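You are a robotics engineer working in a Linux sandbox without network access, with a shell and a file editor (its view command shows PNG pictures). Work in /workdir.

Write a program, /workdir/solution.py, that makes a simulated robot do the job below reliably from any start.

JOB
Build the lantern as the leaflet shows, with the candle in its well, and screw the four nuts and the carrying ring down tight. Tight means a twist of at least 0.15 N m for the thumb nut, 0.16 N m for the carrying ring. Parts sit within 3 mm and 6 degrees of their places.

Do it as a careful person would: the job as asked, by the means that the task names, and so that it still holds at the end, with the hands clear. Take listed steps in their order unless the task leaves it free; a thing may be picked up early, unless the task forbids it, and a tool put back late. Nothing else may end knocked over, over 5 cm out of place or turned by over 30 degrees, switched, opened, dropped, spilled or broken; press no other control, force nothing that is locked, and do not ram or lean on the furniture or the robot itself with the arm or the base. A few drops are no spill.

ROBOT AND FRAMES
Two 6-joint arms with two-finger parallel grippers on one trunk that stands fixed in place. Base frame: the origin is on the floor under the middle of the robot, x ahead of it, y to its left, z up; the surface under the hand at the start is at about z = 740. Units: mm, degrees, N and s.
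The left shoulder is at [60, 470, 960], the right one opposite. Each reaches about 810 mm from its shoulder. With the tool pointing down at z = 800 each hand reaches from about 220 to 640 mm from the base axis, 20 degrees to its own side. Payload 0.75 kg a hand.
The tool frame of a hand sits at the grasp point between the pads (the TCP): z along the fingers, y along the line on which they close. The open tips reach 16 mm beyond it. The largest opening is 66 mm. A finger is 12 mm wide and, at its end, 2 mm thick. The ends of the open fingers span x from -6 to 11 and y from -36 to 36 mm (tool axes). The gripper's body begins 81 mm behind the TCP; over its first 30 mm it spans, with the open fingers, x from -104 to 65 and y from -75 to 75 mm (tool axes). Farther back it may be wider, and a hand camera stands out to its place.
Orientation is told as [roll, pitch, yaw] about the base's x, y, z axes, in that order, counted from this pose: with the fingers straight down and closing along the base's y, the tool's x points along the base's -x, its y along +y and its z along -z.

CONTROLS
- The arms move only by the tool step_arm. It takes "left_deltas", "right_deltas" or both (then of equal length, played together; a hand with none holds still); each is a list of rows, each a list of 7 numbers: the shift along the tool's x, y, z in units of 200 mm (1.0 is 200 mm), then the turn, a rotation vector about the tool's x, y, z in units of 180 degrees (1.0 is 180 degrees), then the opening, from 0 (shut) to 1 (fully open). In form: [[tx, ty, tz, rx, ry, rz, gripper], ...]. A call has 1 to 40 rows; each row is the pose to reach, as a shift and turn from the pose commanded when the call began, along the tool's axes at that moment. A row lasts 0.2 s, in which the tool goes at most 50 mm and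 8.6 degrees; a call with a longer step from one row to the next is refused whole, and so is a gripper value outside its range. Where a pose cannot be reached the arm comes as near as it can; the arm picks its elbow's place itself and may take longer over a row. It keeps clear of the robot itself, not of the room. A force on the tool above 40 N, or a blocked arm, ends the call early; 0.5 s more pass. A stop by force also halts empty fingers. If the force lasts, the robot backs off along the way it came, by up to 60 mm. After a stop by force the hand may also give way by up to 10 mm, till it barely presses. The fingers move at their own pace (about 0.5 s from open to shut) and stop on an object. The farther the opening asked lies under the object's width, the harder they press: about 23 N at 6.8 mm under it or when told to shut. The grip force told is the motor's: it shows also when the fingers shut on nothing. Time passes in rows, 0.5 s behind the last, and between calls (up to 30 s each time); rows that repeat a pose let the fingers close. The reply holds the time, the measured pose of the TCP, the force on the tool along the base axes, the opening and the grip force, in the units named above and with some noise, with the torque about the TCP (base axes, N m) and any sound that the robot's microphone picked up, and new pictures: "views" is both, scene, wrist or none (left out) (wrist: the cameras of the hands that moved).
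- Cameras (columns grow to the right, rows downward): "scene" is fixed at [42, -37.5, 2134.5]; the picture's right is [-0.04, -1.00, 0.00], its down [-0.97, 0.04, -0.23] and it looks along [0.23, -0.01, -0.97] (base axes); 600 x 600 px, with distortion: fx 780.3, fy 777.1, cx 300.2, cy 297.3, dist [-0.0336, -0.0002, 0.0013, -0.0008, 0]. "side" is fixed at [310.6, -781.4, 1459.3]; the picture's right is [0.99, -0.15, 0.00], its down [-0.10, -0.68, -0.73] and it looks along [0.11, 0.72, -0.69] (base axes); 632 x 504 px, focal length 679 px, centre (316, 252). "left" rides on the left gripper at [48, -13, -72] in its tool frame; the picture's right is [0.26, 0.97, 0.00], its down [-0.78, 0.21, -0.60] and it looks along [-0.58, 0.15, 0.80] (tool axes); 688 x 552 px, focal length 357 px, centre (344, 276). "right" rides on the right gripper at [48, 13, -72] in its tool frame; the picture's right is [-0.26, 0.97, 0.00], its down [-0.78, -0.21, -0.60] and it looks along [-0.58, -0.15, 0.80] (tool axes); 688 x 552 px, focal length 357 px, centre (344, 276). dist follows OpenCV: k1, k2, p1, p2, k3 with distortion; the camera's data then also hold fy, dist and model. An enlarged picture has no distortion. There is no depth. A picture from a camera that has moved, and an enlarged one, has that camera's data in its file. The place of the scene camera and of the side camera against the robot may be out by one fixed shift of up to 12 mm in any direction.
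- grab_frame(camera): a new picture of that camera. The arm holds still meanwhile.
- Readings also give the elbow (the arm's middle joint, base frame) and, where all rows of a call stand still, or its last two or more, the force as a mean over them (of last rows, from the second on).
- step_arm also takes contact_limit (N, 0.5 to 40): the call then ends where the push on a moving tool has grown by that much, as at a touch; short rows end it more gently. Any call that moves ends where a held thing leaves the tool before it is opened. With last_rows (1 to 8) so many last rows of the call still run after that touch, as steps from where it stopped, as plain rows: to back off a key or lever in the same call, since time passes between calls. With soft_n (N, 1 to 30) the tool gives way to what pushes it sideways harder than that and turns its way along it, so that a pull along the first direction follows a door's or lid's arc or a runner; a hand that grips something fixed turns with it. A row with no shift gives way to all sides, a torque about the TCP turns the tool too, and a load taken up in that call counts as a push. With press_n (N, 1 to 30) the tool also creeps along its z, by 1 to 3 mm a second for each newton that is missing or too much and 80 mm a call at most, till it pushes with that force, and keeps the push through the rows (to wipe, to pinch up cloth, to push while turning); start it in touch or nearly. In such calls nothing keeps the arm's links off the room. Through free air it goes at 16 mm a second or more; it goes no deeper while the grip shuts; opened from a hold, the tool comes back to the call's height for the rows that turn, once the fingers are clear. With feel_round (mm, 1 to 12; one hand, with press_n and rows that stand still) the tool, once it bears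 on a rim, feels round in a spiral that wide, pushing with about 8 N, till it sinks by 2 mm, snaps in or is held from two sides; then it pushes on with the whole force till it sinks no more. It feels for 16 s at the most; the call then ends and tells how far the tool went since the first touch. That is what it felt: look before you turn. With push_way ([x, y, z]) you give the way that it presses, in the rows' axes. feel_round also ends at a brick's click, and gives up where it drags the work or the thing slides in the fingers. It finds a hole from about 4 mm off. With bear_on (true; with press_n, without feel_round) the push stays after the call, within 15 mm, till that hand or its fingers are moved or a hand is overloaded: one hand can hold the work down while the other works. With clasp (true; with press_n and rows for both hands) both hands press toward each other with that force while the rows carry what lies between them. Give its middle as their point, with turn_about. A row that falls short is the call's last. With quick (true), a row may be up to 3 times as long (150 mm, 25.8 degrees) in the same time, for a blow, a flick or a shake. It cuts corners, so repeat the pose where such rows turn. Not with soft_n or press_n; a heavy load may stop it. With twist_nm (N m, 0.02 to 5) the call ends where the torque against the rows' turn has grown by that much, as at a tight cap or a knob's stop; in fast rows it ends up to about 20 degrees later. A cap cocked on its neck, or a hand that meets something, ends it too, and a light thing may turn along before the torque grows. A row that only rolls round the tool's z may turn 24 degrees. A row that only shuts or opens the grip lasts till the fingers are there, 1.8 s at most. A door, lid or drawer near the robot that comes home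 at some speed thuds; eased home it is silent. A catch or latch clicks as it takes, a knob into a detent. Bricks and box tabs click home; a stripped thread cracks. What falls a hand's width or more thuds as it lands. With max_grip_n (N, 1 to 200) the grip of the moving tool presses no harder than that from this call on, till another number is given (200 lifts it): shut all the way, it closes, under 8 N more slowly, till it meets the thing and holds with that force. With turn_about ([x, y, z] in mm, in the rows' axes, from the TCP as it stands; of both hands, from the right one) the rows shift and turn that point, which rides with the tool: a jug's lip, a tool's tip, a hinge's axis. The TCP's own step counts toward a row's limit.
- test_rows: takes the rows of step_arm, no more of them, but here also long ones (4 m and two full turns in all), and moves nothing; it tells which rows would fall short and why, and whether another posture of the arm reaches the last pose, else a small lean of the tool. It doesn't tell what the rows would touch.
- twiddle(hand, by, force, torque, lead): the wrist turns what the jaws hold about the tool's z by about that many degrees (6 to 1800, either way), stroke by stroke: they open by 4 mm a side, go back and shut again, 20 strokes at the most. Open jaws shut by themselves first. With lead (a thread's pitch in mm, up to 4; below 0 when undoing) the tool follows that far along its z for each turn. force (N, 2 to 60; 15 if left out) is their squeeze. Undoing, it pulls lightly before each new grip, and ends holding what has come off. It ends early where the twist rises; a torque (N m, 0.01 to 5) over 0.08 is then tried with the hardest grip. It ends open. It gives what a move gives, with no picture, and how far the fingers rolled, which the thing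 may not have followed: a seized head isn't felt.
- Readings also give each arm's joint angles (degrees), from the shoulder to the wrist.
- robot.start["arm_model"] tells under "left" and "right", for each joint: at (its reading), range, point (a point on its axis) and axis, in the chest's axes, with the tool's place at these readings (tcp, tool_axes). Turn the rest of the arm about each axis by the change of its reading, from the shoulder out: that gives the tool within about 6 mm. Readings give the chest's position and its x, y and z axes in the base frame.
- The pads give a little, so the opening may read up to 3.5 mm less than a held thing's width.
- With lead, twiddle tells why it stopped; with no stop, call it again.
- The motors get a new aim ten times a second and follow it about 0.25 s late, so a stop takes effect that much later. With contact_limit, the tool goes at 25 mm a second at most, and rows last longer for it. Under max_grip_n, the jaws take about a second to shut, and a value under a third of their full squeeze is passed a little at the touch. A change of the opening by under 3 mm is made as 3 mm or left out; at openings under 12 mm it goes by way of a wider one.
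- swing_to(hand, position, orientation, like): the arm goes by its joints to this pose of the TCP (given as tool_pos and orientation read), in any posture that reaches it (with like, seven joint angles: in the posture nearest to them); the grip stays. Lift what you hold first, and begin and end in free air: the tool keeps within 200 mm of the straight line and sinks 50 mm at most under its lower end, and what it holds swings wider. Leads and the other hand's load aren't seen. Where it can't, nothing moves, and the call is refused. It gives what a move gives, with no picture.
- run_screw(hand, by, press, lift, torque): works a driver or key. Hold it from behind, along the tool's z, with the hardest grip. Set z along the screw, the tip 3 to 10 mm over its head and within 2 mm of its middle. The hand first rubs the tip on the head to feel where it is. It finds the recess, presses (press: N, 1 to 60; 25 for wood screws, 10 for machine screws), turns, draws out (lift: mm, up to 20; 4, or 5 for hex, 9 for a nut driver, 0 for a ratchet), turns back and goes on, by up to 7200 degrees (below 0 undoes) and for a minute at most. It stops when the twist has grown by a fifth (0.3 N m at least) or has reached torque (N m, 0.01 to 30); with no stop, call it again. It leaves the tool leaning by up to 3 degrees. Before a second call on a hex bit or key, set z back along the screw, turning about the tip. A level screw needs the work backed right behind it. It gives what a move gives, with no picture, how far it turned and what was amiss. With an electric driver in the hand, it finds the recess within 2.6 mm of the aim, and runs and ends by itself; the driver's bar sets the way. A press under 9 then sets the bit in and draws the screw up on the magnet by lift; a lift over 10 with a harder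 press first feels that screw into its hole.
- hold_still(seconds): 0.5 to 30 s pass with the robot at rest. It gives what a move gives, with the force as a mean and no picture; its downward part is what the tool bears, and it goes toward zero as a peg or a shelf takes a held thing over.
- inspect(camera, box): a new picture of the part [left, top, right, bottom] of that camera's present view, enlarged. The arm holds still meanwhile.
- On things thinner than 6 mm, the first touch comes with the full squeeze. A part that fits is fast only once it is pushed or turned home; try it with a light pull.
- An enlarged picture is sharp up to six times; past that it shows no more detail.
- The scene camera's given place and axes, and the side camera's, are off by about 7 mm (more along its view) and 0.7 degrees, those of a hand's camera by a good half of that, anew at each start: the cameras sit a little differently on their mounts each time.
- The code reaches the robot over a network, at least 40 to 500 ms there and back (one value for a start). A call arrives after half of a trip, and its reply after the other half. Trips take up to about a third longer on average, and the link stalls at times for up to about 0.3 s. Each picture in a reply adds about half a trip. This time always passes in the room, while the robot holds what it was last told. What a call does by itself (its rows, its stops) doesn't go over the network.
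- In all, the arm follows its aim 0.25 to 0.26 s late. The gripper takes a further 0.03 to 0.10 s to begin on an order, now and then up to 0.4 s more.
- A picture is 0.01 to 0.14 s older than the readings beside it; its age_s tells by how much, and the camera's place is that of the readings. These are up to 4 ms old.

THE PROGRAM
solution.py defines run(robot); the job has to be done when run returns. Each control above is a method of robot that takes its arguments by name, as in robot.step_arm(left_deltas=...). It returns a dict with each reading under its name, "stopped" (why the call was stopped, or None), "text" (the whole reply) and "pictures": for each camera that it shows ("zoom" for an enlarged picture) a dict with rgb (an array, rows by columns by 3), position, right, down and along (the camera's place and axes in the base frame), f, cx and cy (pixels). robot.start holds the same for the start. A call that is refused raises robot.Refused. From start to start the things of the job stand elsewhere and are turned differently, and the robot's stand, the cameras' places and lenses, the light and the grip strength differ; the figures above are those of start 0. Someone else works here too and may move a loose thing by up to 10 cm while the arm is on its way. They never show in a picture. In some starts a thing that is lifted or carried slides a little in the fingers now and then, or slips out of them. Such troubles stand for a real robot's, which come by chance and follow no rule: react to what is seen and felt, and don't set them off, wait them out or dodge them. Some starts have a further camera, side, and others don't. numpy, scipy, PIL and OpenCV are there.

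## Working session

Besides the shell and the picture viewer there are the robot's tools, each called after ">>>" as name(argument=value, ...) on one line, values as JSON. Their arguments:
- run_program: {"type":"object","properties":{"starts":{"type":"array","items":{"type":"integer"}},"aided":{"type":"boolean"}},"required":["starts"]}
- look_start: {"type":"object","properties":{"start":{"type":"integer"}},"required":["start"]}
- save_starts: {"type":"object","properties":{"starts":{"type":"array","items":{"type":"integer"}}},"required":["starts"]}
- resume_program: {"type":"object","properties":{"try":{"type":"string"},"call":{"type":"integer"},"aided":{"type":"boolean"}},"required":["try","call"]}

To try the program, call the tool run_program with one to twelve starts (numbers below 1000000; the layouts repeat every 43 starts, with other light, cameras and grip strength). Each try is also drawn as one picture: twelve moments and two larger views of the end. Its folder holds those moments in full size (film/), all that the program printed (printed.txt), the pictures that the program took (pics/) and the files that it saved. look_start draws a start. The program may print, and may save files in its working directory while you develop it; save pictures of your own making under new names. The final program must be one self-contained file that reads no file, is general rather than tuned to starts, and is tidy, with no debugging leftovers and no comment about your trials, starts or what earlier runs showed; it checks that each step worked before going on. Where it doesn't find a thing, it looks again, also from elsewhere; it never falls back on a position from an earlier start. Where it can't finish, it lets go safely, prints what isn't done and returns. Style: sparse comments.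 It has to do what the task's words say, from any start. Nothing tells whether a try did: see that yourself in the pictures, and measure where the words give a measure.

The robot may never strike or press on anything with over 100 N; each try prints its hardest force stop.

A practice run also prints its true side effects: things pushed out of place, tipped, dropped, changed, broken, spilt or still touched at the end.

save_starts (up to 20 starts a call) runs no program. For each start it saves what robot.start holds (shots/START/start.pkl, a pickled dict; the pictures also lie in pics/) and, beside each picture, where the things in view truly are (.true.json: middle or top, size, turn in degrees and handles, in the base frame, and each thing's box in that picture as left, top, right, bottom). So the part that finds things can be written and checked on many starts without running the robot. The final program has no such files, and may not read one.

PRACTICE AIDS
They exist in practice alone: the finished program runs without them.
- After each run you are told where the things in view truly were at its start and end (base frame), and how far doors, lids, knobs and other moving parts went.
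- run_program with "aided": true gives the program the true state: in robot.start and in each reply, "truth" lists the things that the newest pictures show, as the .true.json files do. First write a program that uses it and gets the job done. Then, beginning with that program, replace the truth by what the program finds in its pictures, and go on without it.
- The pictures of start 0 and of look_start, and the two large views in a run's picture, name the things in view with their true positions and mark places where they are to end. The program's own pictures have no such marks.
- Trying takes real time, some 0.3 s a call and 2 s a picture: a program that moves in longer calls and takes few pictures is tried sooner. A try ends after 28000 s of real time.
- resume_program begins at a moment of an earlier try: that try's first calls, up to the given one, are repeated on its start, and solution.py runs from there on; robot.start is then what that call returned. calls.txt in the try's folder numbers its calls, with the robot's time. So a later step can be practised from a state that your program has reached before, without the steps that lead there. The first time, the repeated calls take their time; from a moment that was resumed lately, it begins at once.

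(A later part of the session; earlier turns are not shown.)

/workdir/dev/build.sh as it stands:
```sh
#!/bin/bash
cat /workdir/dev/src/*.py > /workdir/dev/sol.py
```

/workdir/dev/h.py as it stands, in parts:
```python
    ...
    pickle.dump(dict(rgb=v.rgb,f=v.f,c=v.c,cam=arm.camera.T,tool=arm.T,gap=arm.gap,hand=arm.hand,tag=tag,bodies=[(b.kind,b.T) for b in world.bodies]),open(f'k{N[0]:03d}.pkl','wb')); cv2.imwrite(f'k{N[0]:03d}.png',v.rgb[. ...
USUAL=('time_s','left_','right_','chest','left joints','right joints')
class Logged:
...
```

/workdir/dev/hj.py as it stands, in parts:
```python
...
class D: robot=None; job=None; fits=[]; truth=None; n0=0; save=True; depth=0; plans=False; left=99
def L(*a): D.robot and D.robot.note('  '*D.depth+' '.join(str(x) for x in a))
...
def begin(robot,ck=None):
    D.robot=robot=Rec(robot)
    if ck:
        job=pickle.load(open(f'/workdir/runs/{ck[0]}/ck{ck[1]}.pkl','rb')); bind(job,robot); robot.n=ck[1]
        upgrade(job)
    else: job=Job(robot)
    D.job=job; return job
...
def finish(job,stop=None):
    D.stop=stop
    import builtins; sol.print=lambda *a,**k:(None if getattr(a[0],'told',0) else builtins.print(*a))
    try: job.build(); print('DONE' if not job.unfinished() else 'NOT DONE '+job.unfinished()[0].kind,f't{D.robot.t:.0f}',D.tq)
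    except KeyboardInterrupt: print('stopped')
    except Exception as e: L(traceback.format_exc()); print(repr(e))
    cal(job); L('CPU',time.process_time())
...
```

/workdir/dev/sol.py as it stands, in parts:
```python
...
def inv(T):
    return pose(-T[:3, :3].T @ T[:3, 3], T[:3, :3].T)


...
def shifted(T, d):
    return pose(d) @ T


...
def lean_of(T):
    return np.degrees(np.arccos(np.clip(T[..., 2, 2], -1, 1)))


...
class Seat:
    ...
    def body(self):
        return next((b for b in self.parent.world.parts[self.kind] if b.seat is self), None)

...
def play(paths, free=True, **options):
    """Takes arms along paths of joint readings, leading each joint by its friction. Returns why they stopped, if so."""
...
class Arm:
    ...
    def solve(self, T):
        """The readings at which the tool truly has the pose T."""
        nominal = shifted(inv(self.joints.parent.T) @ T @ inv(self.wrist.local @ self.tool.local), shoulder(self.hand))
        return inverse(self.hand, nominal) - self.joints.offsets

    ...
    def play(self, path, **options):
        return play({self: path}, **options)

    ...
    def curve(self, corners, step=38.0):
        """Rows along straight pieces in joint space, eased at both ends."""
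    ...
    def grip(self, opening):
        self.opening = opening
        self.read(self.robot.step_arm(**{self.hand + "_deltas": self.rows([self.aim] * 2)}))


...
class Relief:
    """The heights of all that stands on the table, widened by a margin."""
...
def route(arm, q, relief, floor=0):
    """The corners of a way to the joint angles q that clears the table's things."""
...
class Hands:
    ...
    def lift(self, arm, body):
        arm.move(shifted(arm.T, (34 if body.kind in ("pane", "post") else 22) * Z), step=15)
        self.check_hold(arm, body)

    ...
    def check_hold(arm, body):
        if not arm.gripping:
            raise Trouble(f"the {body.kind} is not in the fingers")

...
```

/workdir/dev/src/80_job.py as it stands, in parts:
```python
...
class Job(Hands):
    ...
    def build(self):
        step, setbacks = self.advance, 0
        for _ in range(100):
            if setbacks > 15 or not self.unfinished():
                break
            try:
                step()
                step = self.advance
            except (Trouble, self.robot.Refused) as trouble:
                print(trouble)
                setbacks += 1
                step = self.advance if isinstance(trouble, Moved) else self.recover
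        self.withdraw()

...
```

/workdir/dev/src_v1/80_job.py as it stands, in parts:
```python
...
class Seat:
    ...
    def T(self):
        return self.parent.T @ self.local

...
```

```bash
cd /workdir; head -c 1500 runs/032_start14/calls.txt; ls runs/032_start14 | grep -v "^v[0-9]\|^ck" ; cat > dev/chaos.py <<'EOF'
# drops small parts on purpose, to practise the recovery
from hj import *
def chaos(job,plan,skip=('candle','pane'),screw=False):
    """plan: kind -> list of fractions of the way at which the part is let fall"""
    ins=Job.insert
    def insert(s,arm,body,seat,target):
        todo=plan.get(body.kind,[])
        if todo and not getattr(body,'fell',0) and seat in s.seats[body.kind]:
            f=todo.pop(0); body.fell=1
            s.lift(arm,body)
            goal=shifted(target,(seat.T[2,3]+seat.entry+12-target[2,3])*Z)@inv(body.local)
            path=arm.curve(route(arm,arm.solve(goal),Relief(s.world)))
            k=max(1,int(f*len(path))); arm.play(path[:k]); L('CHAOS drop',body.kind,np.round(body.p),'lean',lean_of(body.T)); print('drop',body.kind,np.round(body.p))
            arm.grip(min(arm.width+8,66)); arm.grip(0); arm.play(path[k:]+path[-1:]); s.check_hold(arm,body)
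        return ins(s,arm,body,seat,target)
    Job.insert=insert
    Job.unfinished=lambda s:[x for k,v in s.seats.items() if k not in skip for x in v if not (x.done if screw else x.body)]
EOF
cat > solution.py <<'EOF'
import sys; sys.path.insert(0,'/workdir/dev')
from chaos import *
def run(robot):
    D.left=16
    job=begin(robot)
    chaos(job,{'nut':[0.8,0.55,0.35,0.7],'cowl':[0.45],'ring':[0.6]})
    finish(job)
EOF
sed -i 's/setbacks > 15/setbacks > 20/' dev/src/80_job.py; bash dev/build.sh
```

```text
1 5.6 s step_arm
2 6.2 s grab_frame
3 7.0 s grab_frame
4 8.2 s inspect
5 10.0 s inspect
6 11.5 s inspect
7 12.9 s inspect
8 15.8 s inspect
9 16.8 s inspect
10 17.8 s inspect
11 18.8 s inspect
12 20.0 s inspect
13 21.0 s inspect
14 22.3 s inspect
15 23.5 s inspect
16 24.7 s inspect
17 25.8 s inspect
18 31.4 s inspect
19 32.5 s inspect
20 33.6 s inspect
21 34.7 s inspect
22 35.8 s inspect
23 42.3 s step_arm
24 42.8 s grab_frame
25 43.7 s grab_frame
26 48.5 s step_arm
27 49.1 s grab_frame
28 49.9 s grab_frame
29 54.3 s step_arm
30 55.0 s grab_frame
31 55.8 s grab_frame
32 61.9 s step_arm
33 68.4 s step_arm
34 69.0 s grab_frame
35 70.0 s grab_frame
36 74.9 s step_arm
37 75.5 s grab_frame
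38 76.3 s grab_frame
39 80.8 s step_arm
40 81.3 s grab_frame
41 82.2 s grab_frame
42 95.8 s step_arm
43 103.5 s step_arm
44 104.1 s grab_frame
45 106.1 s step_arm
46 107.6 s step_arm
47 109.1 s step_arm
48 110.7 s step_arm
49 112.3 s step_arm
50 114.0 s step_arm
51 117.5 s step_arm
52 118.1 s grab_frame
53 120.3 s step_arm
54 122.7 s step_arm
55 124.0 s step_arm
56 125.6 s step_arm
57 127.4 s step_arm
58 128.0 s grab_frame
59 134.2 s step_arm
60 134.6 s grab_frame
61 136.8 s step_arm
62 138.5 s step_arm
63 140.0 s step_arm
64 141.5 s step_arm
65 143.1 s step_arm
66 144.8 s step_arm
67 149.2 s step_arm
68 149.8 s grab_frame
69 152.2 s step_arm
70 154.4 s step_arm
71 155.8 s step_arm
72 157.4 s step_arm
73 159.1 s step_arm
74 159.8 s grab_frame
75 168.5 s step_arm
76 169.9 s step_arm
77 170.4 s gracalls.txt
film
film.png
log.txt
pics
printed.txt
solution.py
```

>>> run_program(starts=[1,12,21,36], aided=true)

```text
start 1: the program ran to its end; ended at 1091 s after 658 calls; force stops 1, the hardest at 48 N; side effects: none; picture: runs/033_start1/film.png
truly, at the start (base frame, mm): lantern base middle [417.0, -21.0, 819.0], turned -111.0 degrees; grooved corner post middle [460.0, -180.0, 810.0], turned -90.0 degrees; lantern pane middle [380.0, 150.0, 803.0], turned -90.0 degrees; grooved corner post middle [530.0, -180.0, 810.0], turned 0.0 degrees; lantern pane middle [430.0, 150.0, 803.0], turned -90.0 degrees; grooved corner post middle [460.0, -250.0, 810.0], turned 0.0 degrees; lantern pane middle [480.0, 150.0, 803.0], turned -90.0 degrees; grooved corner post middle [530.0, -250.0, 810.0], turned 90.0 degrees; lantern pane middle [530.0, 150.0, 803.0], turned -90.0 degrees; flameless pillar candle middle [367.0, 300.0, 778.0], turned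 -8.0 degrees; lantern roof middle [432.0, -372.0, 774.0], turned -177.0 degrees; copper cowl middle [260.0, 235.0, 748.0], turned -158.0 degrees; thumb nut middle [557.0, -329.0, 746.0], turned -25.0 degrees; thumb nut middle [598.0, -301.0, 746.0], turned -89.0 degrees; thumb nut middle [381.0, -242.0, 746.0], turned 142.0 degrees; thumb nut middle [278.0, -255.0, 746.0], turned 132.0 degrees
truly, at the end (base frame, mm): lantern base middle [290.0, -27.0, 819.0], turned -92.0 degrees; grooved corner post middle [242.0, 25.0, 819.0], turned -92.0 degrees; lantern pane middle [380.0, 150.0, 803.0], turned -90.0 degrees; grooved corner post middle [239.0, -75.0, 819.0], turned -2.0 degrees; lantern pane middle [430.0, 150.0, 803.0], turned -90.0 degrees; grooved corner post middle [339.0, -78.0, 819.0], turned 88.0 degrees; lantern pane middle [480.0, 150.0, 803.0], turned -90.0 degrees; grooved corner post middle [342.0, 22.0, 819.0], turned 180.0 degrees; lantern pane middle [530.0, 150.0, 803.0], turned -90.0 degrees; flameless pillar candle middle [367.0, 300.0, 778.0], turned -8.0 degrees; lantern roof middle [290.0, -27.0, 913.0], turned -92.0 degrees; copper cowl middle [290.0, -27.0, 931.0], turned -145.0 degrees; thumb nut middle [342.0, 22.0, 899.0], turned 19.0 degrees; thumb nut middle [239.0, -75.0, 899.0], turned -105.0 degrees; thumb nut middle [339.0, -78.0, 899.0], turned 114.0 degrees; thumb nut middle [242.0, 25.0, 899.0], turned -177.0 degrees
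drop cowl [254. 234. 966.]
#212 t393 trouble in install: the cowl is not in the fingers
drop nut [ 324. -140.  943.]
#250 t460 trouble in install: the nut is not in the fingers
drop nut [ 350. -194.  935.]
#338 t590 trouble in install: the nut is not in the fingers
#363 t616 trouble in install: the nut is not where it was
drop nut [ 554. -330.  918.]
#391 t651 trouble in install: the nut is not in the fingers
drop nut [ 382. -104.  966.]
#426 t692 trouble in install: the nut is not in the fingers
#446 t717 trouble in ferry: the nut has moved
#468 t760 trouble in ferry: the nut has moved
#490 t808 trouble in ferry: the nut is not where it was
#511 t839 trouble in ferry: the nut is not where it was
#528 t862 trouble in ferry: the nut is not where it was
#567 t928 trouble in ferry: the nut has moved
drop ring [ 273. -191.  957.]
#611 t1002 trouble in install: the ring is not in the fingers
The lantern is built.
DONE t1091 []

start 12: the program ran to its end; ended at 1139 s after 768 calls; force stops 0; side effects: none; picture: runs/033_start12/film.png
truly, at the start (base frame, mm): lantern base middle [386.0, -39.0, 819.0], turned -32.0 degrees; grooved corner post middle [460.0, -180.0, 810.0], turned -90.0 degrees; lantern pane middle [380.0, 150.0, 803.0], turned -90.0 degrees; grooved corner post middle [530.0, -180.0, 810.0], turned 0.0 degrees; lantern pane middle [430.0, 150.0, 803.0], turned -90.0 degrees; grooved corner post middle [460.0, -250.0, 810.0], turned 0.0 degrees; lantern pane middle [480.0, 150.0, 803.0], turned -90.0 degrees; grooved corner post middle [530.0, -250.0, 810.0], turned 90.0 degrees; lantern pane middle [530.0, 150.0, 803.0], turned -90.0 degrees; flameless pillar candle middle [388.0, 375.0, 778.0], turned 19.0 degrees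; lantern roof middle [568.0, -393.0, 774.0], turned -81.0 degrees; copper cowl middle [246.0, 108.0, 748.0], turned 175.0 degrees; thumb nut middle [535.0, -19.0, 746.0], turned -175.0 degrees; thumb nut middle [553.0, 30.0, 746.0], turned 38.0 degrees; thumb nut middle [228.0, -145.0, 746.0], turned 57.0 degrees; thumb nut middle [287.0, -240.0, 746.0], turned -100.0 degrees
truly, at the end (base frame, mm): lantern base middle [305.0, -49.0, 819.0], turned -13.0 degrees; grooved corner post middle [268.0, 11.0, 819.0], turned -103.0 degrees; lantern pane middle [380.0, 150.0, 803.0], turned -90.0 degrees; grooved corner post middle [246.0, -86.0, 819.0], turned -13.0 degrees; lantern pane middle [430.0, 150.0, 803.0], turned -90.0 degrees; grooved corner post middle [343.0, -109.0, 819.0], turned 77.0 degrees; lantern pane middle [480.0, 150.0, 803.0], turned -90.0 degrees; grooved corner post middle [365.0, -12.0, 819.0], turned 167.0 degrees; lantern pane middle [530.0, 150.0, 803.0], turned -90.0 degrees; flameless pillar candle middle [388.0, 375.0, 778.0], turned 19.0 degrees; lantern roof middle [305.0, -48.0, 913.0], turned -13.0 degrees; copper cowl middle [305.0, -48.0, 931.0], turned -138.0 degrees; thumb nut middle [365.0, -11.0, 899.0], turned -151.0 degrees; thumb nut middle [268.0, 11.0, 899.0], turned 76.0 degrees; thumb nut middle [245.0, -87.0, 899.0], turned 40.0 degrees; thumb nut middle [343.0, -109.0, 899.0], turned -48.0 degrees
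#216 t347 trouble in install: the roof does not sit in its place
drop cowl [242. 111. 916.]
#262 t422 trouble in install: the cowl is not in the fingers
drop nut [ 268. -141.  938.]
#305 t490 trouble in install: the nut is not in the fingers
drop nut [ 230. -141.  884.]
#394 t606 trouble in install: the nut is not in the fingers
drop nut [524. -20. 916.]
#442 t671 trouble in install: the nut is not in the fingers
#476 t719 trouble in install: the nut is not where it was
drop nut [455.  19. 922.]
#504 t754 trouble in install: the nut is not in the fingers
#564 t848 trouble in ferry: the nut has moved
#589 t896 trouble in ferry: the nut has moved
drop ring [ 305. -152.  954.]
#633 t972 trouble in install: the ring is not in the fingers
#657 t997 trouble in ferry: the ring cannot be brought to its place
#678 t1022 trouble in ferry: the ring cannot be brought to its place
#699 t1047 trouble in ferry: the ring cannot be brought to its place
#717 t1066 trouble in ferry: the ring cannot be brought to its place
#748 t1112 trouble in ferry: the ring cannot be brought to its place
#768 t1139 trouble in install: the ring is not where it was
stopped

start 21: the program ran to its end; ended at 1466 s after 872 calls; force stops 1, the hardest at 46 N; side effects: none; picture: runs/033_start21/film.png
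truly, at the start (base frame, mm): lantern base middle [391.0, -8.0, 819.0], turned 0.0 degrees; grooved corner post middle [510.0, -130.0, 810.0], turned -90.0 degrees; lantern pane middle [430.0, 200.0, 803.0], turned -90.0 degrees; grooved corner post middle [580.0, -130.0, 810.0], turned 0.0 degrees; lantern pane middle [480.0, 200.0, 803.0], turned -90.0 degrees; grooved corner post middle [510.0, -200.0, 810.0], turned 0.0 degrees; lantern pane middle [530.0, 200.0, 803.0], turned -90.0 degrees; grooved corner post middle [580.0, -200.0, 810.0], turned 90.0 degrees; lantern pane middle [580.0, 200.0, 803.0], turned -90.0 degrees; flameless pillar candle middle [300.0, 251.0, 778.0], turned -58.0 degrees; lantern roof middle [484.0, -314.0, 774.0], turned -8.0 degrees; copper cowl middle [347.0, 343.0, 748.0], turned -86.0 degrees; thumb nut middle [510.0, -24.0, 746.0], turned -67.0 degrees; thumb nut middle [285.0, 66.0, 746.0], turned -123.0 degrees; thumb nut middle [622.0, 87.0, 746.0], turned 105.0 degrees; thumb nut middle [306.0, -182.0, 746.0], turned 126.0 degrees
truly, at the end (base frame, mm): lantern base middle [329.0, 16.0, 819.0], turned -3.0 degrees; grooved corner post middle [281.0, 68.0, 819.0], turned -93.0 degrees; lantern pane middle [434.0, 200.0, 803.0], turned -90.0 degrees; grooved corner post middle [277.0, -31.0, 819.0], turned -2.0 degrees; lantern pane middle [476.0, 200.0, 803.0], turned -90.0 degrees; grooved corner post middle [381.0, 64.0, 819.0], turned 177.0 degrees; lantern pane middle [530.0, 200.0, 803.0], turned -90.0 degrees; grooved corner post middle [377.0, -36.0, 819.0], turned 88.0 degrees; lantern pane middle [584.0, 200.0, 803.0], turned -90.0 degrees; flameless pillar candle middle [300.0, 251.0, 778.0], turned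 -58.0 degrees; lantern roof middle [328.0, 17.0, 913.0], turned 87.0 degrees; copper cowl middle [328.0, 18.0, 931.0], turned -120.0 degrees; thumb nut middle [377.0, -36.0, 899.0], turned -68.0 degrees; thumb nut middle [277.0, -32.0, 899.0], turned -132.0 degrees; thumb nut middle [281.0, 68.0, 899.0], turned 168.0 degrees; thumb nut middle [381.0, 64.0, 899.0], turned 143.0 degrees
drop cowl [351. 329. 985.]
#261 t457 trouble in install: the cowl is not in the fingers
drop nut [295. -88. 939.]
#305 t527 trouble in install: the nut is not in the fingers
drop nut [ 384. -158.  933.]
#379 t628 trouble in install: the nut is not in the fingers
drop nut [502. -29. 914.]
#438 t708 trouble in install: the nut is not in the fingers
#460 t736 trouble in ferry: the nut is not where it was
#476 t761 trouble in ferry: the nut is not where it was
#550 t863 trouble in ferry: the nut was not grasped
drop nut [422. 189. 939.]
#582 t924 trouble in install: the nut is not in the fingers
#629 t1000 trouble in ferry: the nut is not where it was
#676 t1067 trouble in ferry: the nut is not where it was
#693 t1090 trouble in ferry: the nut is not where it was
drop ring [ 438. -180.  943.]
#760 t1199 trouble in install: the ring is not in the fingers
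#791 t1266 trouble in ferry: the ring cannot be brought to its place
#819 t1332 trouble in ferry: the ring cannot be brought to its place
#847 t1401 trouble in ferry: the ring cannot be brought to its place
#872 t1466 trouble in ferry: the ring cannot be brought to its place
stopped

start 36: the program ran to its end; ended at 1782 s after 1136 calls; force stops 0; side effects: ln nut4 on the floor; picture: runs/033_start36/film.png
truly, at the start (base frame, mm): lantern base middle [322.0, -68.0, 819.0], turned -61.0 degrees; grooved corner post middle [460.0, -180.0, 810.0], turned -90.0 degrees; lantern pane middle [380.0, 150.0, 803.0], turned -90.0 degrees; grooved corner post middle [530.0, -180.0, 810.0], turned 0.0 degrees; lantern pane middle [430.0, 150.0, 803.0], turned -90.0 degrees; grooved corner post middle [460.0, -250.0, 810.0], turned 0.0 degrees; lantern pane middle [480.0, 150.0, 803.0], turned -90.0 degrees; grooved corner post middle [530.0, -250.0, 810.0], turned 90.0 degrees; lantern pane middle [530.0, 150.0, 803.0], turned -90.0 degrees; flameless pillar candle middle [364.0, 276.0, 778.0], turned -57.0 degrees; lantern roof middle [477.0, -407.0, 774.0], turned 111.0 degrees; copper cowl middle [258.0, 292.0, 748.0], turned 55.0 degrees; thumb nut middle [477.0, 32.0, 746.0], turned -76.0 degrees; thumb nut middle [570.0, -252.0, 746.0], turned -36.0 degrees; thumb nut middle [453.0, -33.0, 746.0], turned -79.0 degrees; thumb nut middle [302.0, -340.0, 746.0], turned 170.0 degrees
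truly, at the end (base frame, mm): lantern base middle [293.0, -43.0, 819.0], turned -90.0 degrees; grooved corner post middle [243.0, 7.0, 819.0], turned -90.0 degrees; lantern pane middle [380.0, 150.0, 803.0], turned -90.0 degrees; grooved corner post middle [243.0, -93.0, 819.0], turned 0.0 degrees; lantern pane middle [430.0, 150.0, 803.0], turned -90.0 degrees; grooved corner post middle [344.0, -93.0, 819.0], turned 90.0 degrees; lantern pane middle [480.0, 150.0, 803.0], turned -90.0 degrees; lantern pane middle [530.0, 150.0, 803.0], turned -90.0 degrees; flameless pillar candle middle [364.0, 276.0, 778.0], turned -57.0 degrees; lantern roof middle [293.0, -42.0, 913.0], turned -180.0 degrees; copper cowl middle [293.0, -42.0, 931.0], turned 88.0 degrees; thumb nut middle [344.0, -93.0, 899.0], turned -23.0 degrees; thumb nut middle [243.0, 7.0, 899.0], turned -9.0 degrees; thumb nut middle [389.0, 0.0, 746.0], turned 96.0 degrees; carrying ring middle [236.0, -247.0, 748.0], turned -169.0 degrees; lantern leaflet middle [702.0, -53.0, 873.0], turned -91.0 degrees
drop cowl [286. 252. 997.]
#246 t431 trouble in install: the cowl is not in the fingers
#255 t441 trouble in ferry: the cowl cannot be brought to its place
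#259 t441 trouble in ferry: the cowl cannot be brought to its place
#263 t441 trouble in ferry: the cowl cannot be brought to its place
drop nut [289. -55. 970.]
#300 t520 trouble in install: the nut is not in the fingers
#403 t681 trouble in install: the nut is not where it was
#531 t867 trouble in search: the nut was not found
#659 t1051 trouble in search: the nut was not found
drop nut [ 474. -133.  980.]
#763 t1208 trouble in install: the nut is not in the fingers
drop nut [455. -41. 913.]
#820 t1300 trouble in install: the nut is not in the fingers
drop nut [429.  28. 958.]
#855 t1340 trouble in install: the nut is not in the fingers
#921 t1446 trouble in ferry: the nut is not where it was
#1045 t1632 trouble in search: the nut was not found
#1101 t1712 trouble in install: the nut is not where it was
#1104 t1731 trouble in ferry: the nut is not where it was
#1136 t1782 trouble in install: the arm was stopped on its way
stopped
```

```bash
cd /workdir; W=210 dev/lg 033_start36 236 540 | grep -v "> search\|> stand_by" | head -150
```

```text
237 LOOK l v238 cowl:1.00/48 | at [264.5,288,748] y0 true [258,292,748] z740.0 y55 t0
243 CHAOS drop cowl [286. 252. 997.] lean 0.7346503295141442
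244 ! heard: thud
246 TROUBLE the cowl is not in the fingers
246 > recover
246 > free_hands
250 > install cowl
250 DISCOVER cowl True [288,251,748] cowl:1.00/50
250 > ferry cowl
250 TROUBLE the cowl cannot be brought to its place
250 > recover
250 > free_hands
250 > install cowl
250 DISCOVER cowl True [288,251,748] cowl:0.98/50
250 > ferry cowl
250 TROUBLE the cowl cannot be brought to its place
250 > recover
250 > free_hands
250 > install cowl
250 DISCOVER cowl True [288,251,748] cowl:0.98/50
250 > ferry cowl
250 TROUBLE the cowl cannot be brought to its place
250 > recover
250 > free_hands
250 > install cowl
250 DISCOVER cowl True [287,252,748] cowl:0.97/62
250 PLAN cowl left cost 2.0 tilt 12/12 camz 0.21 w54 spot [0,0,4] to [296,-44,923]
268 LOOK l v269 cowl:1.00/48 | at [287.5,251.6,748] y0 true [282,255,748] z740.0 y58 t0
274 LOOK l v275 base+:1.00/18 roof:0.89/96 cowl:1.00/42 | miss [0.8,0.4,34.1,-0,-0.5,0] true [292,-39,965] z957.0 y90 t0
274 > enter left cowl cowl
279 LOOK l v280 base+:1.00/15 roof:0.92/99 cowl:0.98/42 | miss [0.3,0.8,20.6,0.7,-0.1,-0] true [292,-38,951] z943.0 y89 t1
281 LOOK l v282 base+:1.00/15 roof:0.97/101 cowl:0.98/42 | miss [0.5,0.2,14.9,0.5,-0.1,-0] true [292,-39,946] z937.0 y89 t0
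281 > lower left cowl cowl 
283 LOOK l v284 base+:0.93/15 roof:0.97/99 cowl:1.00/37 | miss [-0.6,-1,0.4,-0.1,-0.1,0] true [292,-40,931] z923.0 y89 t0
287 LOOK l v288 base+:0.92/140 cowl:1.00/44 | miss [-0.6,-0.5,0.3,0,-0,0] true [292,-40,931] z923.0 y89 t0
287 CHECKPOINT 288 t492.9 cowl
287 > install nut
287 PLAN nut right cost 0.7 tilt 0/0 camz 0.00 w20.5 spot [0,0,7] to [246,6,893]
290 LOOK r v291 nut:0.76/55 | at [305.1,-343.9,746.5] y0 true [302,-340,746] z740.0 y170 t0
297 CHAOS drop nut [289. -55. 970.] lean 1.1260123506900341
298 ! heard: thud
299 ! heard: thud
300 TROUBLE the nut is not in the fingers
300 > recover
300 > free_hands
304 > install nut
304 DISCOVER nut False [692,69,750]
304 DISCOVER nut False [347,-93,898]
317 LOOK r v318 base+:0.94/77 rack:0.42/24!
317 DISCOVER nut False [652,-241,750]
320 LOOK r v321 base+:0.85/238
320 DISCOVER nut False [348,-93,898]
324 LOOK l v325 base+:0.89/576
324 DISCOVER nut False [410,297,750]
327 LOOK l v328 base+:0.86/197
327 DISCOVER nut False [348,-93,898]
330 LOOK l v331 base+:0.87/328
330 DISCOVER nut False [348,-93,898]
333 LOOK l v334 base+:0.96/50
333 DISCOVER nut False [348,-93,898]
337 LOOK r v338 
337 DISCOVER nut False [348,-93,898]
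340 LOOK r v341 
340 DISCOVER nut False [655,-218,746]
343 LOOK r v344 
343 DISCOVER nut False [348,-93,898]
346 LOOK r v347 base+:0.96/50
346 DISCOVER nut False [348,-93,898]
349 LOOK r v350 base+:0.84/99
349 DISCOVER nut False [348,-93,898]
352 LOOK r v353 
352 DISCOVER nut False [630,-166,750]
355 LOOK r v356 
355 DISCOVER nut False [640,-171,750]
359 LOOK l v360 
359 DISCOVER nut False [348,-93,898]
362 LOOK l v363 
362 DISCOVER nut False [348,-93,898]
365 LOOK l v366 
365 DISCOVER nut False [348,-93,898]
368 LOOK l v369 
368 DISCOVER nut False [348,-93,898]
371 LOOK l v372 
371 DISCOVER nut False [348,-93,898]
375 LOOK r v376 base+:0.82/369
375 DISCOVER nut False [348,-93,898]
378 LOOK r v379 base+:0.82/132
378 DISCOVER nut False [348,-93,898]
382 LOOK l v383 base+:0.90/205
382 DISCOVER nut False [360,264,811]
385 LOOK l v386 base+:0.94/122
385 DISCOVER nut False [368,267,811]
388 LOOK l v389 
388 DISCOVER nut False [348,-93,898]
391 LOOK l v392 
391 DISCOVER nut False [348,-93,898]
395 LOOK r v396 base+:0.71/319
395 DISCOVER nut False [348,-93,898]
398 LOOK r v399 base+:0.59/317
398 DISCOVER nut True [367,21,897] nut:0.71/41
398 PLAN nut left cost 12.1 tilt 30/55 camz 0.82 w20.5 spot [-0,-1,7] to [246,5,893]
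402 LOOK l v403 base+:0.88/437 nut:0.22/54! | miss [10,-16.1,9,81.9,-1.1,0] true [453,-33,746] z740.0 y-79 t0
402 DISCOVER nut False [348,-93,898]
402 TROUBLE the nut is not where it was
402 > recover
402 > free_hands
404 > install nut
404 DISCOVER nut False [690,67,750]
404 DISCOVER nut False [347,-93,898]
417 LOOK r v418 base+:0.86/238
417 DISCOVER nut False [262,107,750]
420 LOOK r v421 base+:0.95/78 rack:0.36/28!
420 DISCOVER nut False [655,-238,750]
424 LOOK l v425 base+:0.91/211
424 DISCOVER nut False [348,-93,898]
427 LOOK l v428 base+:0.89/426
427 DISCOVER nut False [348,-93,898]
430 LOOK l v431 base+:0.97/88
430 DISCOVER nut False [348,-93,898]
433 LOOK l v434 base+:0.85/106
433 DISCOVER nut False [347,-93,898]
437 LOOK r v438 
437 DISCOVER nut False [650,-213,746]
440 LOOK r v441 
440 DISCOVER nut False [347,-93,898]
443 LOOK r v444 
443 DISCOVER nut False [347,-93,898]
446 LOOK r v447 base+:0.86/94
446 DISCOVER nut False [348,-93,898]
449 LOOK r v450 
449 DISCOVER nut False [348,-93,898]
452 LOOK r v453 
452 DISCOVER nut False [635,-161,750]
455 LOOK r v456 
455 DISCOVER nut False [640,-171,750]
459 LOOK l v460 
459 DISCOVER nut False [348,-93,898]
462 LOOK l v463 
462 DISCOVER nut False [348,-93,898]
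465 LOOK l v466 
465 DISCOVER nut False [347,-93,898]
468 LOOK l v469 
468 DISCOVER nut False [347,-93,898]
471 LOOK l v472 
471 DISCOVER nut False [347,-93,898]
475 LOOK r v476 base+:0.83/132
475 DISCOVER nut False [347,-93,898]
478 LOOK r v479 base+:0.81/374
478 DISCOVER nut False [347,-93,898]
482 LOOK l v483 base+:0.95/117
```

View /workdir/runs/033_start36/film.png

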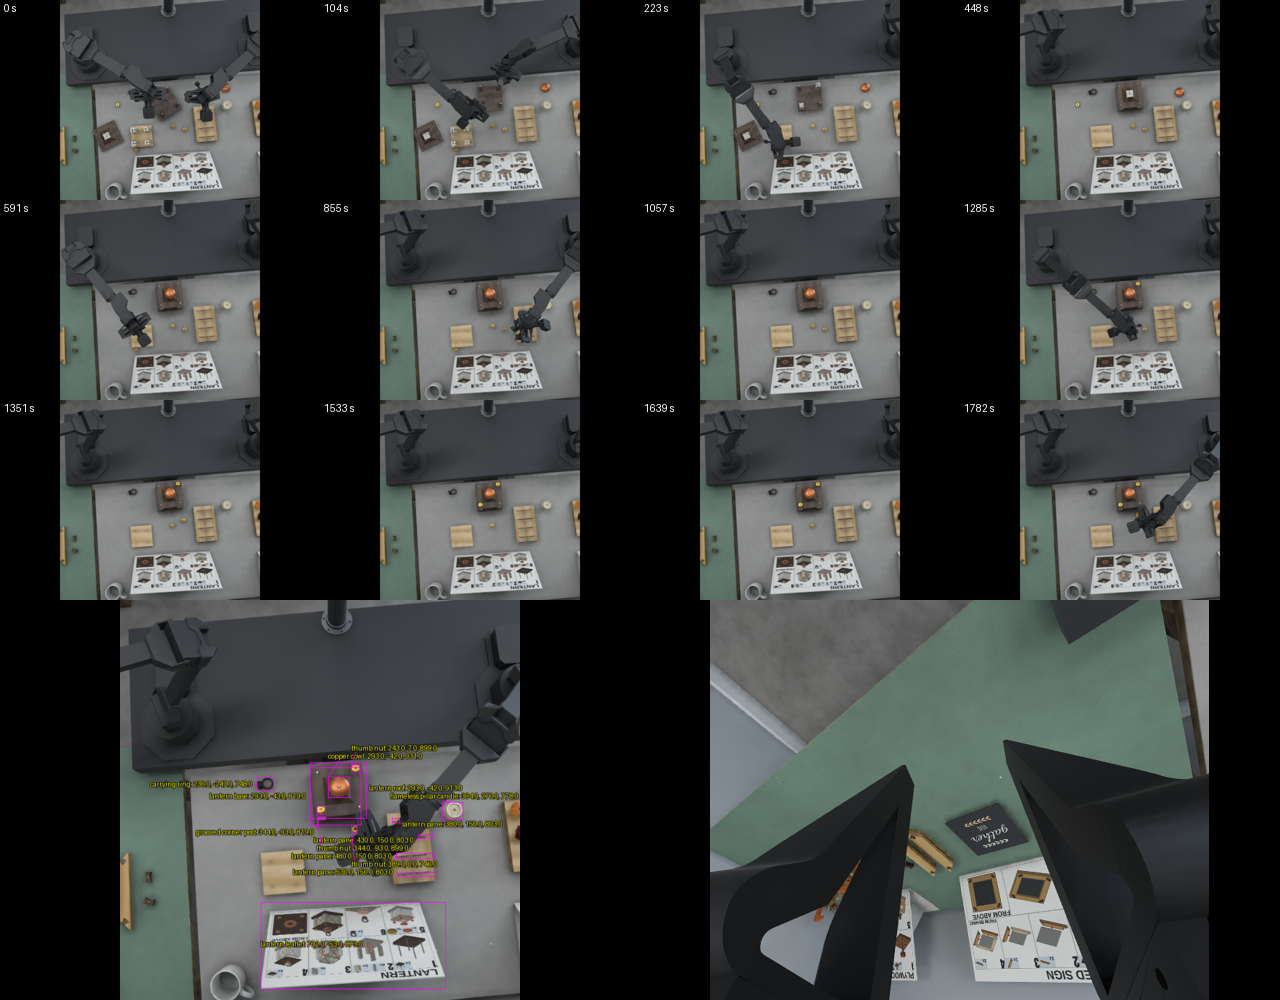

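```bash
cd /workdir; W=200 dev/lg 033_start36 850 935 | grep -v "> search\|> stand_by\|> recover\|> free_hands" | head -50; echo ...;  W=200 dev/lg 033_start36 1085 1140 -s | grep -v "> search\|> stand_by\|> recover\|> free_hands" | tail -32
```

```text
852 CHAOS drop nut [429.  28. 958.] lean 0.5431935333575643
853 ! heard: thud
855 TROUBLE the nut is not in the fingers
859 > install nut
859 DISCOVER nut True [430,26,746] nut:0.74/43
859 > ferry nut nut 
859 PLAN nut right cost 13.1 tilt 46/46 camz -0.72 w20.5 spot [0,-0,9] to [356,-220,740]
868 LOOK r v869 base+:0.91/32 nut:0.70/63 | at [429.6,26.5,746.5] y0 true [425,30,746] z740.0 y-76 t0
873 > set_down right nut 
874 LOOK r v875 base+:0.80/275 nut:0.74/54 | at [355,-218.3,775.5] y30 true [352,-215,775] z769.0 y-46 t0
880 LOOK r v881 base+:0.79/444 nut:0.85/62 | at [356,-218.4,746.4] y30 true [353,-215,746] z740.0 y-46 t0
880 CHECKPOINT 881 t1380.0 nut
880 > install nut
880 PLAN nut right cost 0.0 tilt 0/0 camz 0.00 w20.5 spot [0,0,7] to [348,-94,893]
882 LOOK r v883 nut:0.82/55 | at [357,-219.6,746.4] y30 true [353,-215,746] z740.0 y-46 t0
889 LOOK r v890 base+:0.97/58 nut:0.79/42 | miss [-2.1,1.3,17.9,0.6,-0.4,0] true [341,-90,912] z905.0 y-22 t0 B[292,-41,819] y-88 t0
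889 LOOK l v891 base+:0.85/255 nut:0.00/0! | miss [-2.1,1.3,17.9,0.6,-0.4,-0] true [341,-90,912] z905.0 y-22 t0 B[292,-41,819] y-88 t0
889 > enter right nut nut
894 LOOK r v895 base+:1.00/49 nut:0.81/42 | miss [-2.5,-2.9,9.5,-0.1,0.2,0] true [344,-93,904] z897.0 y-23 t1 B[292,-41,819] y-88 t0
894 LOOK l v896 base+:0.86/258 nut:0.00/0! | miss [-2.5,-2.9,9.5,-0.1,0.2,0] true [344,-93,904] z897.0 y-23 t1 B[292,-41,819] y-88 t0
897 LOOK r v898 base+:0.92/64 nut:0.81/42 | miss [-4.8,-2.9,21.6,0.2,0.9,-0] true [342,-94,916] z909.0 y-23 t1 B[292,-41,819] y-88 t0
897 LOOK l v899 base+:0.85/265 nut:0.00/0! | miss [-4.8,-2.9,21.6,0.2,0.9,-0] true [342,-94,917] z910.0 y-23 t1 B[292,-41,819] y-88 t0
903 LOOK r v904 base+:0.98/47 nut:0.81/42 | miss [-2.9,1.4,9.5,0.1,0.6,-0] true [340,-90,904] z897.0 y-23 t1 B[292,-41,819] y-88 t0
903 LOOK l v905 base+:0.84/261 nut:0.00/0! | miss [-3,1.4,9.6,0.1,0.6,-0] true [340,-90,904] z897.0 y-23 t1 B[292,-41,819] y-88 t0
906 LOOK r v907 base+:0.92/66 nut:0.81/42 | miss [-5.2,1.8,22.1,0.3,1.4,0] true [338,-92,916] z909.0 y-23 t1 B[292,-41,819] y-88 t0
906 LOOK l v908 base+:0.86/270 nut:0.00/0! | miss [-5.3,1.9,22,0.3,1.4,-0] true [338,-92,916] z909.0 y-23 t1 B[292,-41,819] y-88 t0
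911 LOOK r v912 base+:0.51/43! nut:0.86/42 | miss [-2.2,-2.3,5.9,0.5,0.8,0] true [343,-92,900] z893.0 y-23 t0 B[293,-43,819] y-90 t0
911 LOOK l v913 base+:0.86/266 nut:0.00/0! | miss [-0.5,-0,5.9,0.5,0.8,-0] true [343,-92,900] z893.0 y-23 t0 B[293,-43,819] y-90 t0
916 LOOK r v917 base+:0.89/61 nut:0.73/55 | miss [-0.3,-0,5.9,0.3,0.7,-0] true [344,-93,899] z893.0 y-23 t0
916 LOOK l v918 base+:0.82/279 nut:0.73/33 | miss [-0.2,0,5.9,0.4,0.5,-0] true [344,-93,899] z893.0 y-23 t0
916 CHECKPOINT 918 t1433.9 nut
916 > install nut
916 > ferry nut
916 PLAN nut left cost 3.9 tilt 16/15 camz -0.00 w20.5 spot [-0,-1,7] to [272,182,750]
920 LOOK l v921 base+:0.87/147 nut:0.26/70! | at [366.2,22.2,896.6] y42 true [344,-93,899] z893.0 y-23 t0
920 DISCOVER nut False [450,-43,763]
920 TROUBLE the nut is not where it was
922 > install nut
922 DISCOVER nut False [690,67,750]
922 DISCOVER nut False [248,-97,898]
931 LOOK r v932 base+:0.81/227
931 DISCOVER nut False [248,-97,898]
934 LOOK r v935 base+:0.83/346
934 DISCOVER nut False [248,-97,898]
...
DISCOVER nut False [690,67,750]
DISCOVER nut False [457,-49,752]
#1114  R 21r [-35.7,543.8,49.2,-12.7,7.5,-62.3,38.5] -> t1747.1 [356.7,-176.6,1009.3] [3.9,2.9,41.9] F[0.4,0,0.8] M[-0.02,0.03,0.02] gap 38.6 g0.1
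LOOK r v1115 base+:0.79/207
DISCOVER nut False [457,-49,752]
#1117  R 5r [-61.1,-94.8,-20.5,1.4,-17,11.3,38.5] -> t1749.7 [463.7,-208,1012.7] [3.7,-12.3,29.4] F[-3,-1.8,-0.3] M[-0.03,0.06,0.02] gap 38.6 g0.0
LOOK r v1118 
DISCOVER nut False [642,-168,750]
#1120  R 10r [239.5,151,-49,-3.4,15.9,-31,38.5] -> t1753.1 [181.4,-197.6,1014.6] [3.4,1.4,61.3] F[1.3,2.7,0] M[0.06,-0.05,0.02] gap 38.6 g0.1
LOOK r v1121 base+:0.83/459
DISCOVER nut False [457,-49,752]
#1123  R 18r [428.8,-167.9,-105.5,13.1,-3.5,81.1,38.5] -> t1758.5 [128.9,-659.3,1116.7] [-6.6,-6.7,-19.3] F[-0.4,-2,1.1] M[-0.06,0.04,-0.01] gap 38.6 g0.0
#1124  L 25r [-30.8,-616.3,37.1,2.7,-1.8,70.1,38.5] -> t1764.2 [370.7,99.9,1002.4] [7.6,3,-50] F[3,-2.7,1] M[0.08,0.06,0] gap 38.9 g0.1
LOOK l v1125 base+:0.91/219
DISCOVER nut False [457,-49,752]
#1127  L 5r [-40.2,105.4,4.2,-1,-14.2,-11.8,38.5] -> t1766.8 [477.7,136.4,1003.4] [7.5,-12.3,-40] F[4.8,-3.1,0.6] M[0.01,0.07,0.02] gap 38.9 g0.1
LOOK l v1128 
DISCOVER nut True [455,-40,753] nut:0.62/50
> ferry nut nut 
PLAN nut left cost 13.4 tilt 34/55 camz 0.82 w20.5 spot [0,-1,7] to [348,3,893]
#1130  L 10r [-21.9,-186.8,227.1,29.2,-10.2,30.9,38.5] -> t1773.6 [441.3,-31.6,782.3] [-11.1,-25.1,-72] F[0.1,0.1,0.7] M[0.1,0.08,-0.04] gap 38.9 g0.0
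LOOK l v1131 base+:0.75/56 nut:0.57/40 | at [454.5,-41.1,752] y-165 true [450,-37,746] z740.0 y-80 t0
#1132  L 3r [7.5,7,21.9,0.6,-0.4,0.8,38.5] -> t1775.7 [439.6,-32.7,754.1] [-11.7,-25,-73] F[-2.8,3.3,1.4] M[0.08,0.02,0.02] gap 38.9 g0.2
#1133  L 3r [1.1,0.9,3.6,0,-0.1,-0,38.5] -> t1777.0 [440.6,-33.6,751.1] [-11.7,-25.1,-73] F[-2.8,2.6,1.6] M[0.08,0.05,-0.04] gap 38.9 g0.1
#1134  L 2r [0,0,0,0,0,0,0] -> t1778.3 [442.1,-34.2,751.8] [-11.6,-25.3,-73] F[-3.33,3.53,1.36] M[-0.01,-0.04,0.04] gap 18.8 g28.8
#1135  L 3r [-15.2,-4.6,-28.8,-0.5,-0.3,-0,0] -> t1779.6 [441.1,-33.3,766.4] [-11.9,-24.7,-72.7] F[4.1,-4.8,-2.9] M[-0.05,-0.02,0.02] gap 18.8 g29.2
#1136  L 33r [-5.8,-133.1,-137.4,-43.9,55.7,142.1,0] -> t1782.3 [445.1,-28,954.9] [-1.7,-21.6,-78] F[-3.4,3.8,-1.5] M[-0.07,-0.05,0.01] gap 0.0 g22.5
! heard: thud | stopped in row 8 (left hand): the held thing left the tool; the commanded pose is now the measured one
TROUBLE the arm was stopped on its way
CAL left [-1.86 -0.09 -0.07  7.01 -1.81 -0.05] wrist [ 0.3   0.34 -1.47 -0.11 -0.08  0.01] cam [-2.94  1.04 -4.5   0.01  0.07  0.1 ]
CAL right [ 0.87 -0.14  0.   -4.07 -1.78  1.48] wrist [ 1.99  0.64 -0.18 -0.05 -0.16 -0.  ] cam [ 0.04 -0.47 -1.18 -0.23  0.24  0.07]
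CPU 130.858390678
```

```bash
cd /workdir; W=190 dev/lg 033_start1 330 610 | grep -v "> search\|> stand_by\|> recover\|> free_hands\|> enter" | head -120
```

```text
331 ! stops so far: 1,the hardest at 48 N
332 ! stops so far: 1,the hardest at 48 N
333 ! stops so far: 1,the hardest at 48 N
334 ! stops so far: 1,the hardest at 48 N
335 ! stops so far: 1,the hardest at 48 N
335 CHAOS drop nut [ 350. -194.  935.] lean 0.28303907153384916
336 ! heard: thud | stops so far: 1,the hardest at 48 N
337 ! stops so far: 1,the hardest at 48 N
338 ! stops so far: 1,the hardest at 48 N
338 TROUBLE the nut is not in the fingers
339 ! stops so far: 1,the hardest at 48 N
340 ! stops so far: 1,the hardest at 48 N
341 ! stops so far: 1,the hardest at 48 N
342 ! stops so far: 1,the hardest at 48 N
342 > install nut
342 DISCOVER nut False [350,-196,750] nut:0.31/39!
342 DISCOVER nut False [718,169,750]
356 ! stops so far: 1,the hardest at 48 N
356 LOOK r v357 
356 DISCOVER nut False [337,-76,898]
359 ! stops so far: 1,the hardest at 48 N
359 LOOK r v360 base+:0.92/92
359 DISCOVER nut True [351,-195,750] nut:0.47/36! nut:0.61/46
359 PLAN nut right cost 11.0 tilt 10/78 camz 0.98 w20.5 spot [-0,-1,7] to [237,-73,893]
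362 ! stops so far: 1,the hardest at 48 N
362 LOOK r v363 nut:0.40/62! | at [350.6,-195.3,749.6] y-52 true [354,-193,746] z740.0 y149 t0
362 DISCOVER nut False [365,-193,746] nut:0.33/63!
362 TROUBLE the nut is not where it was
364 ! stops so far: 1,the hardest at 48 N
364 > install nut
364 DISCOVER nut False [352,-181,750] nut:0.36/39!
364 DISCOVER nut False [718,169,750]
378 ! stops so far: 1,the hardest at 48 N
378 LOOK r v379 base+:0.92/66
378 DISCOVER nut True [351,-193,746] nut:0.66/76
378 PLAN nut right cost 0.0 tilt 0/0 camz -0.00 w20.5 spot [0,0,7] to [337,-76,893]
381 ! stops so far: 1,the hardest at 48 N
381 LOOK r v382 nut:0.76/55 | at [554,-329.6,746.5] y0 true [557,-329,746] z740.0 y-25 t0
383 ! stops so far: 1,the hardest at 48 N
384 ! stops so far: 1,the hardest at 48 N
385 ! stops so far: 1,the hardest at 48 N
386 ! stops so far: 1,the hardest at 48 N
387 ! stops so far: 1,the hardest at 48 N
388 ! stops so far: 1,the hardest at 48 N
388 CHAOS drop nut [ 554. -330.  918.] lean 0.8203076235996768
389 ! heard: thud | stops so far: 1,the hardest at 48 N
390 ! stops so far: 1,the hardest at 48 N
391 ! stops so far: 1,the hardest at 48 N
391 TROUBLE the nut is not in the fingers
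392 ! stops so far: 1,the hardest at 48 N
393 ! stops so far: 1,the hardest at 48 N
394 ! stops so far: 1,the hardest at 48 N
395 ! stops so far: 1,the hardest at 48 N
395 > install nut
395 DISCOVER nut False [557,-326,750] nut:0.38/72!
395 DISCOVER nut False [545,-321,750] nut:0.51/77! nut:0.39/72!
411 ! stops so far: 1,the hardest at 48 N
411 LOOK r v412 
411 DISCOVER nut False [337,-76,898]
414 ! stops so far: 1,the hardest at 48 N
414 LOOK r v415 base+:0.92/72
414 DISCOVER nut True [556,-329,747] nut:0.42/40! nut:0.63/65
414 PLAN nut right cost 0.2 tilt 0/0 camz -0.00 w20.5 spot [0,0,7] to [237,-73,893]
417 ! stops so far: 1,the hardest at 48 N
417 LOOK r v418 nut:0.85/54 | at [595.5,-301.9,746.5] y0 true [598,-301,746] z740.0 y-89 t0
419 ! stops so far: 1,the hardest at 48 N
420 ! stops so far: 1,the hardest at 48 N
421 ! stops so far: 1,the hardest at 48 N
422 ! stops so far: 1,the hardest at 48 N
423 ! stops so far: 1,the hardest at 48 N
423 CHAOS drop nut [ 382. -104.  966.] lean 1.0494954960203826
424 ! heard: thud | stops so far: 1,the hardest at 48 N
425 ! stops so far: 1,the hardest at 48 N
426 ! stops so far: 1,the hardest at 48 N
426 TROUBLE the nut is not in the fingers
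427 ! stops so far: 1,the hardest at 48 N
428 ! stops so far: 1,the hardest at 48 N
429 ! stops so far: 1,the hardest at 48 N
430 ! stops so far: 1,the hardest at 48 N
430 > install nut
430 DISCOVER nut False [372,-93,750] nut:0.42/40!
430 DISCOVER nut True [384,-102,747] nut:0.72/18
430 > ferry nut
430 PLAN nut right cost 8.4 tilt 36/41 camz -0.60 w20.5 spot [-1,0,6] to [320,-223,753]
445 ! stops so far: 1,the hardest at 48 N
445 LOOK r v446 nut:0.66/56(s16) | at [349.7,-195.8,745.5] y-113 true [354,-193,746] z740.0 y149 t0
445 TROUBLE the nut has moved
445 > install nut
445 PLAN nut right cost 0.4 tilt 4/0 camz 0.00 w20.5 spot [0,0,7] to [337,-77,893]
447 ! stops so far: 1,the hardest at 48 N
447 LOOK r v448 nut:0.65/52 | at [350.8,-195.3,745.6] y-180 true [354,-193,746] z740.0 y149 t0
449 ! stops so far: 1,the hardest at 48 N
450 ! stops so far: 1,the hardest at 48 N
451 ! stops so far: 1,the hardest at 48 N
452 ! stops so far: 1,the hardest at 48 N
453 ! stops so far: 1,the hardest at 48 N
454 ! stops so far: 1,the hardest at 48 N
454 LOOK r v455 base+:0.90/58 nut:0.76/45 | miss [0.5,0.6,22.8,0.6,-2,-0] true [340,-75,917] z910.0 y113 t3 B[293,-23,819] y-92 t0
454 LOOK l v456 base+:0.87/231 nut:0.00/0! | miss [0.5,0.6,22.8,0.6,-2,-0] true [340,-75,917] z910.0 y113 t3 B[293,-23,819] y-92 t0
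457 ! stops so far: 1,the hardest at 48 N
458 ! stops so far: 1,the hardest at 48 N
458 LOOK r v459 base+:0.92/25 nut:0.80/45 | miss [-0.5,-0.1,5,0.9,-0.1,0] true [340,-77,899] z893.0 y113 t0 B[293,-25,819] y-93 t0
458 LOOK l v460 base+:0.83/252 nut:0.00/0! | miss [-0.6,-0.2,5,0.9,-0.1,-0] true [340,-77,899] z893.0 y113 t0 B[293,-25,819] y-93 t0
461 ! stops so far: 1,the hardest at 48 N
462 ! stops so far: 1,the hardest at 48 N
463 ! stops so far: 1,the hardest at 48 N
463 LOOK r v464 base+:0.87/53 nut:0.76/55 | miss [-0.5,-0.1,5.3,1.2,-0,0] true [340,-77,899] z893.0 y113 t0
463 LOOK l v465 base+:0.83/256 nut:0.00/0! | miss [-0.4,-0.1,5.3,1.2,0,0] true [340,-77,899] z893.0 y113 t0
463 CHECKPOINT 465 t746.9 nut
463 > install nut
463 > ferry nut
463 PLAN nut right cost 9.9 tilt 38/39 camz -0.63 w20.5 spot [-1,-0,6] to [308,-247,753]
466 ! stops so far: 1,the hardest at 48 N
467 ! stops so far: 1,the hardest at 48 N
467 LOOK r v468 base+:0.88/51 nut:0.73/56 | at [322.1,-140.3,745.5] y160 true [328,-138,746] z740.0 y141 t0
467 TROUBLE the nut has moved
467 > install nut
467 PLAN nut right cost 3.7 tilt 23/22 camz 0.37 w20.5 spot [0,0,7] to [240,25,893]
469 ! stops so far: 1,the hardest at 48 N
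469 LOOK r v470 base+:0.98/90 nut:0.90/40 | at [322.5,-140,744.6] y-180 true [328,-138,746] z740.0 y141 t0
```

```bash
cd /workdir; sed -i "s/USUAL=('time_s',/USUAL=('stops so far','time_s',/" dev/h.py; sed -i 's/n>=a&&n<=b{ sub/\/! stops so far\/{next} n>=a\&\&n<=b{ sub/' dev/lg; cat dev/mv; dev/mv 033_start1 2 1 455 456 363 448
```

```text
#!/bin/bash
# mv RUN cols scale n... : montage of the first overlay at or after each call number
r=/workdir/runs/$1; c=$2; s=$3; shift 3; f=()
for n in "$@"; do for k in $(seq $n $((n+30))); do p=$(printf "$r/v%04d.jpg" $k); [ -f $p ] && { f+=($p); break; }; done; done
python3 /workdir/dev/mont.py /workdir/view/a.png $c $s "${f[@]}"
```

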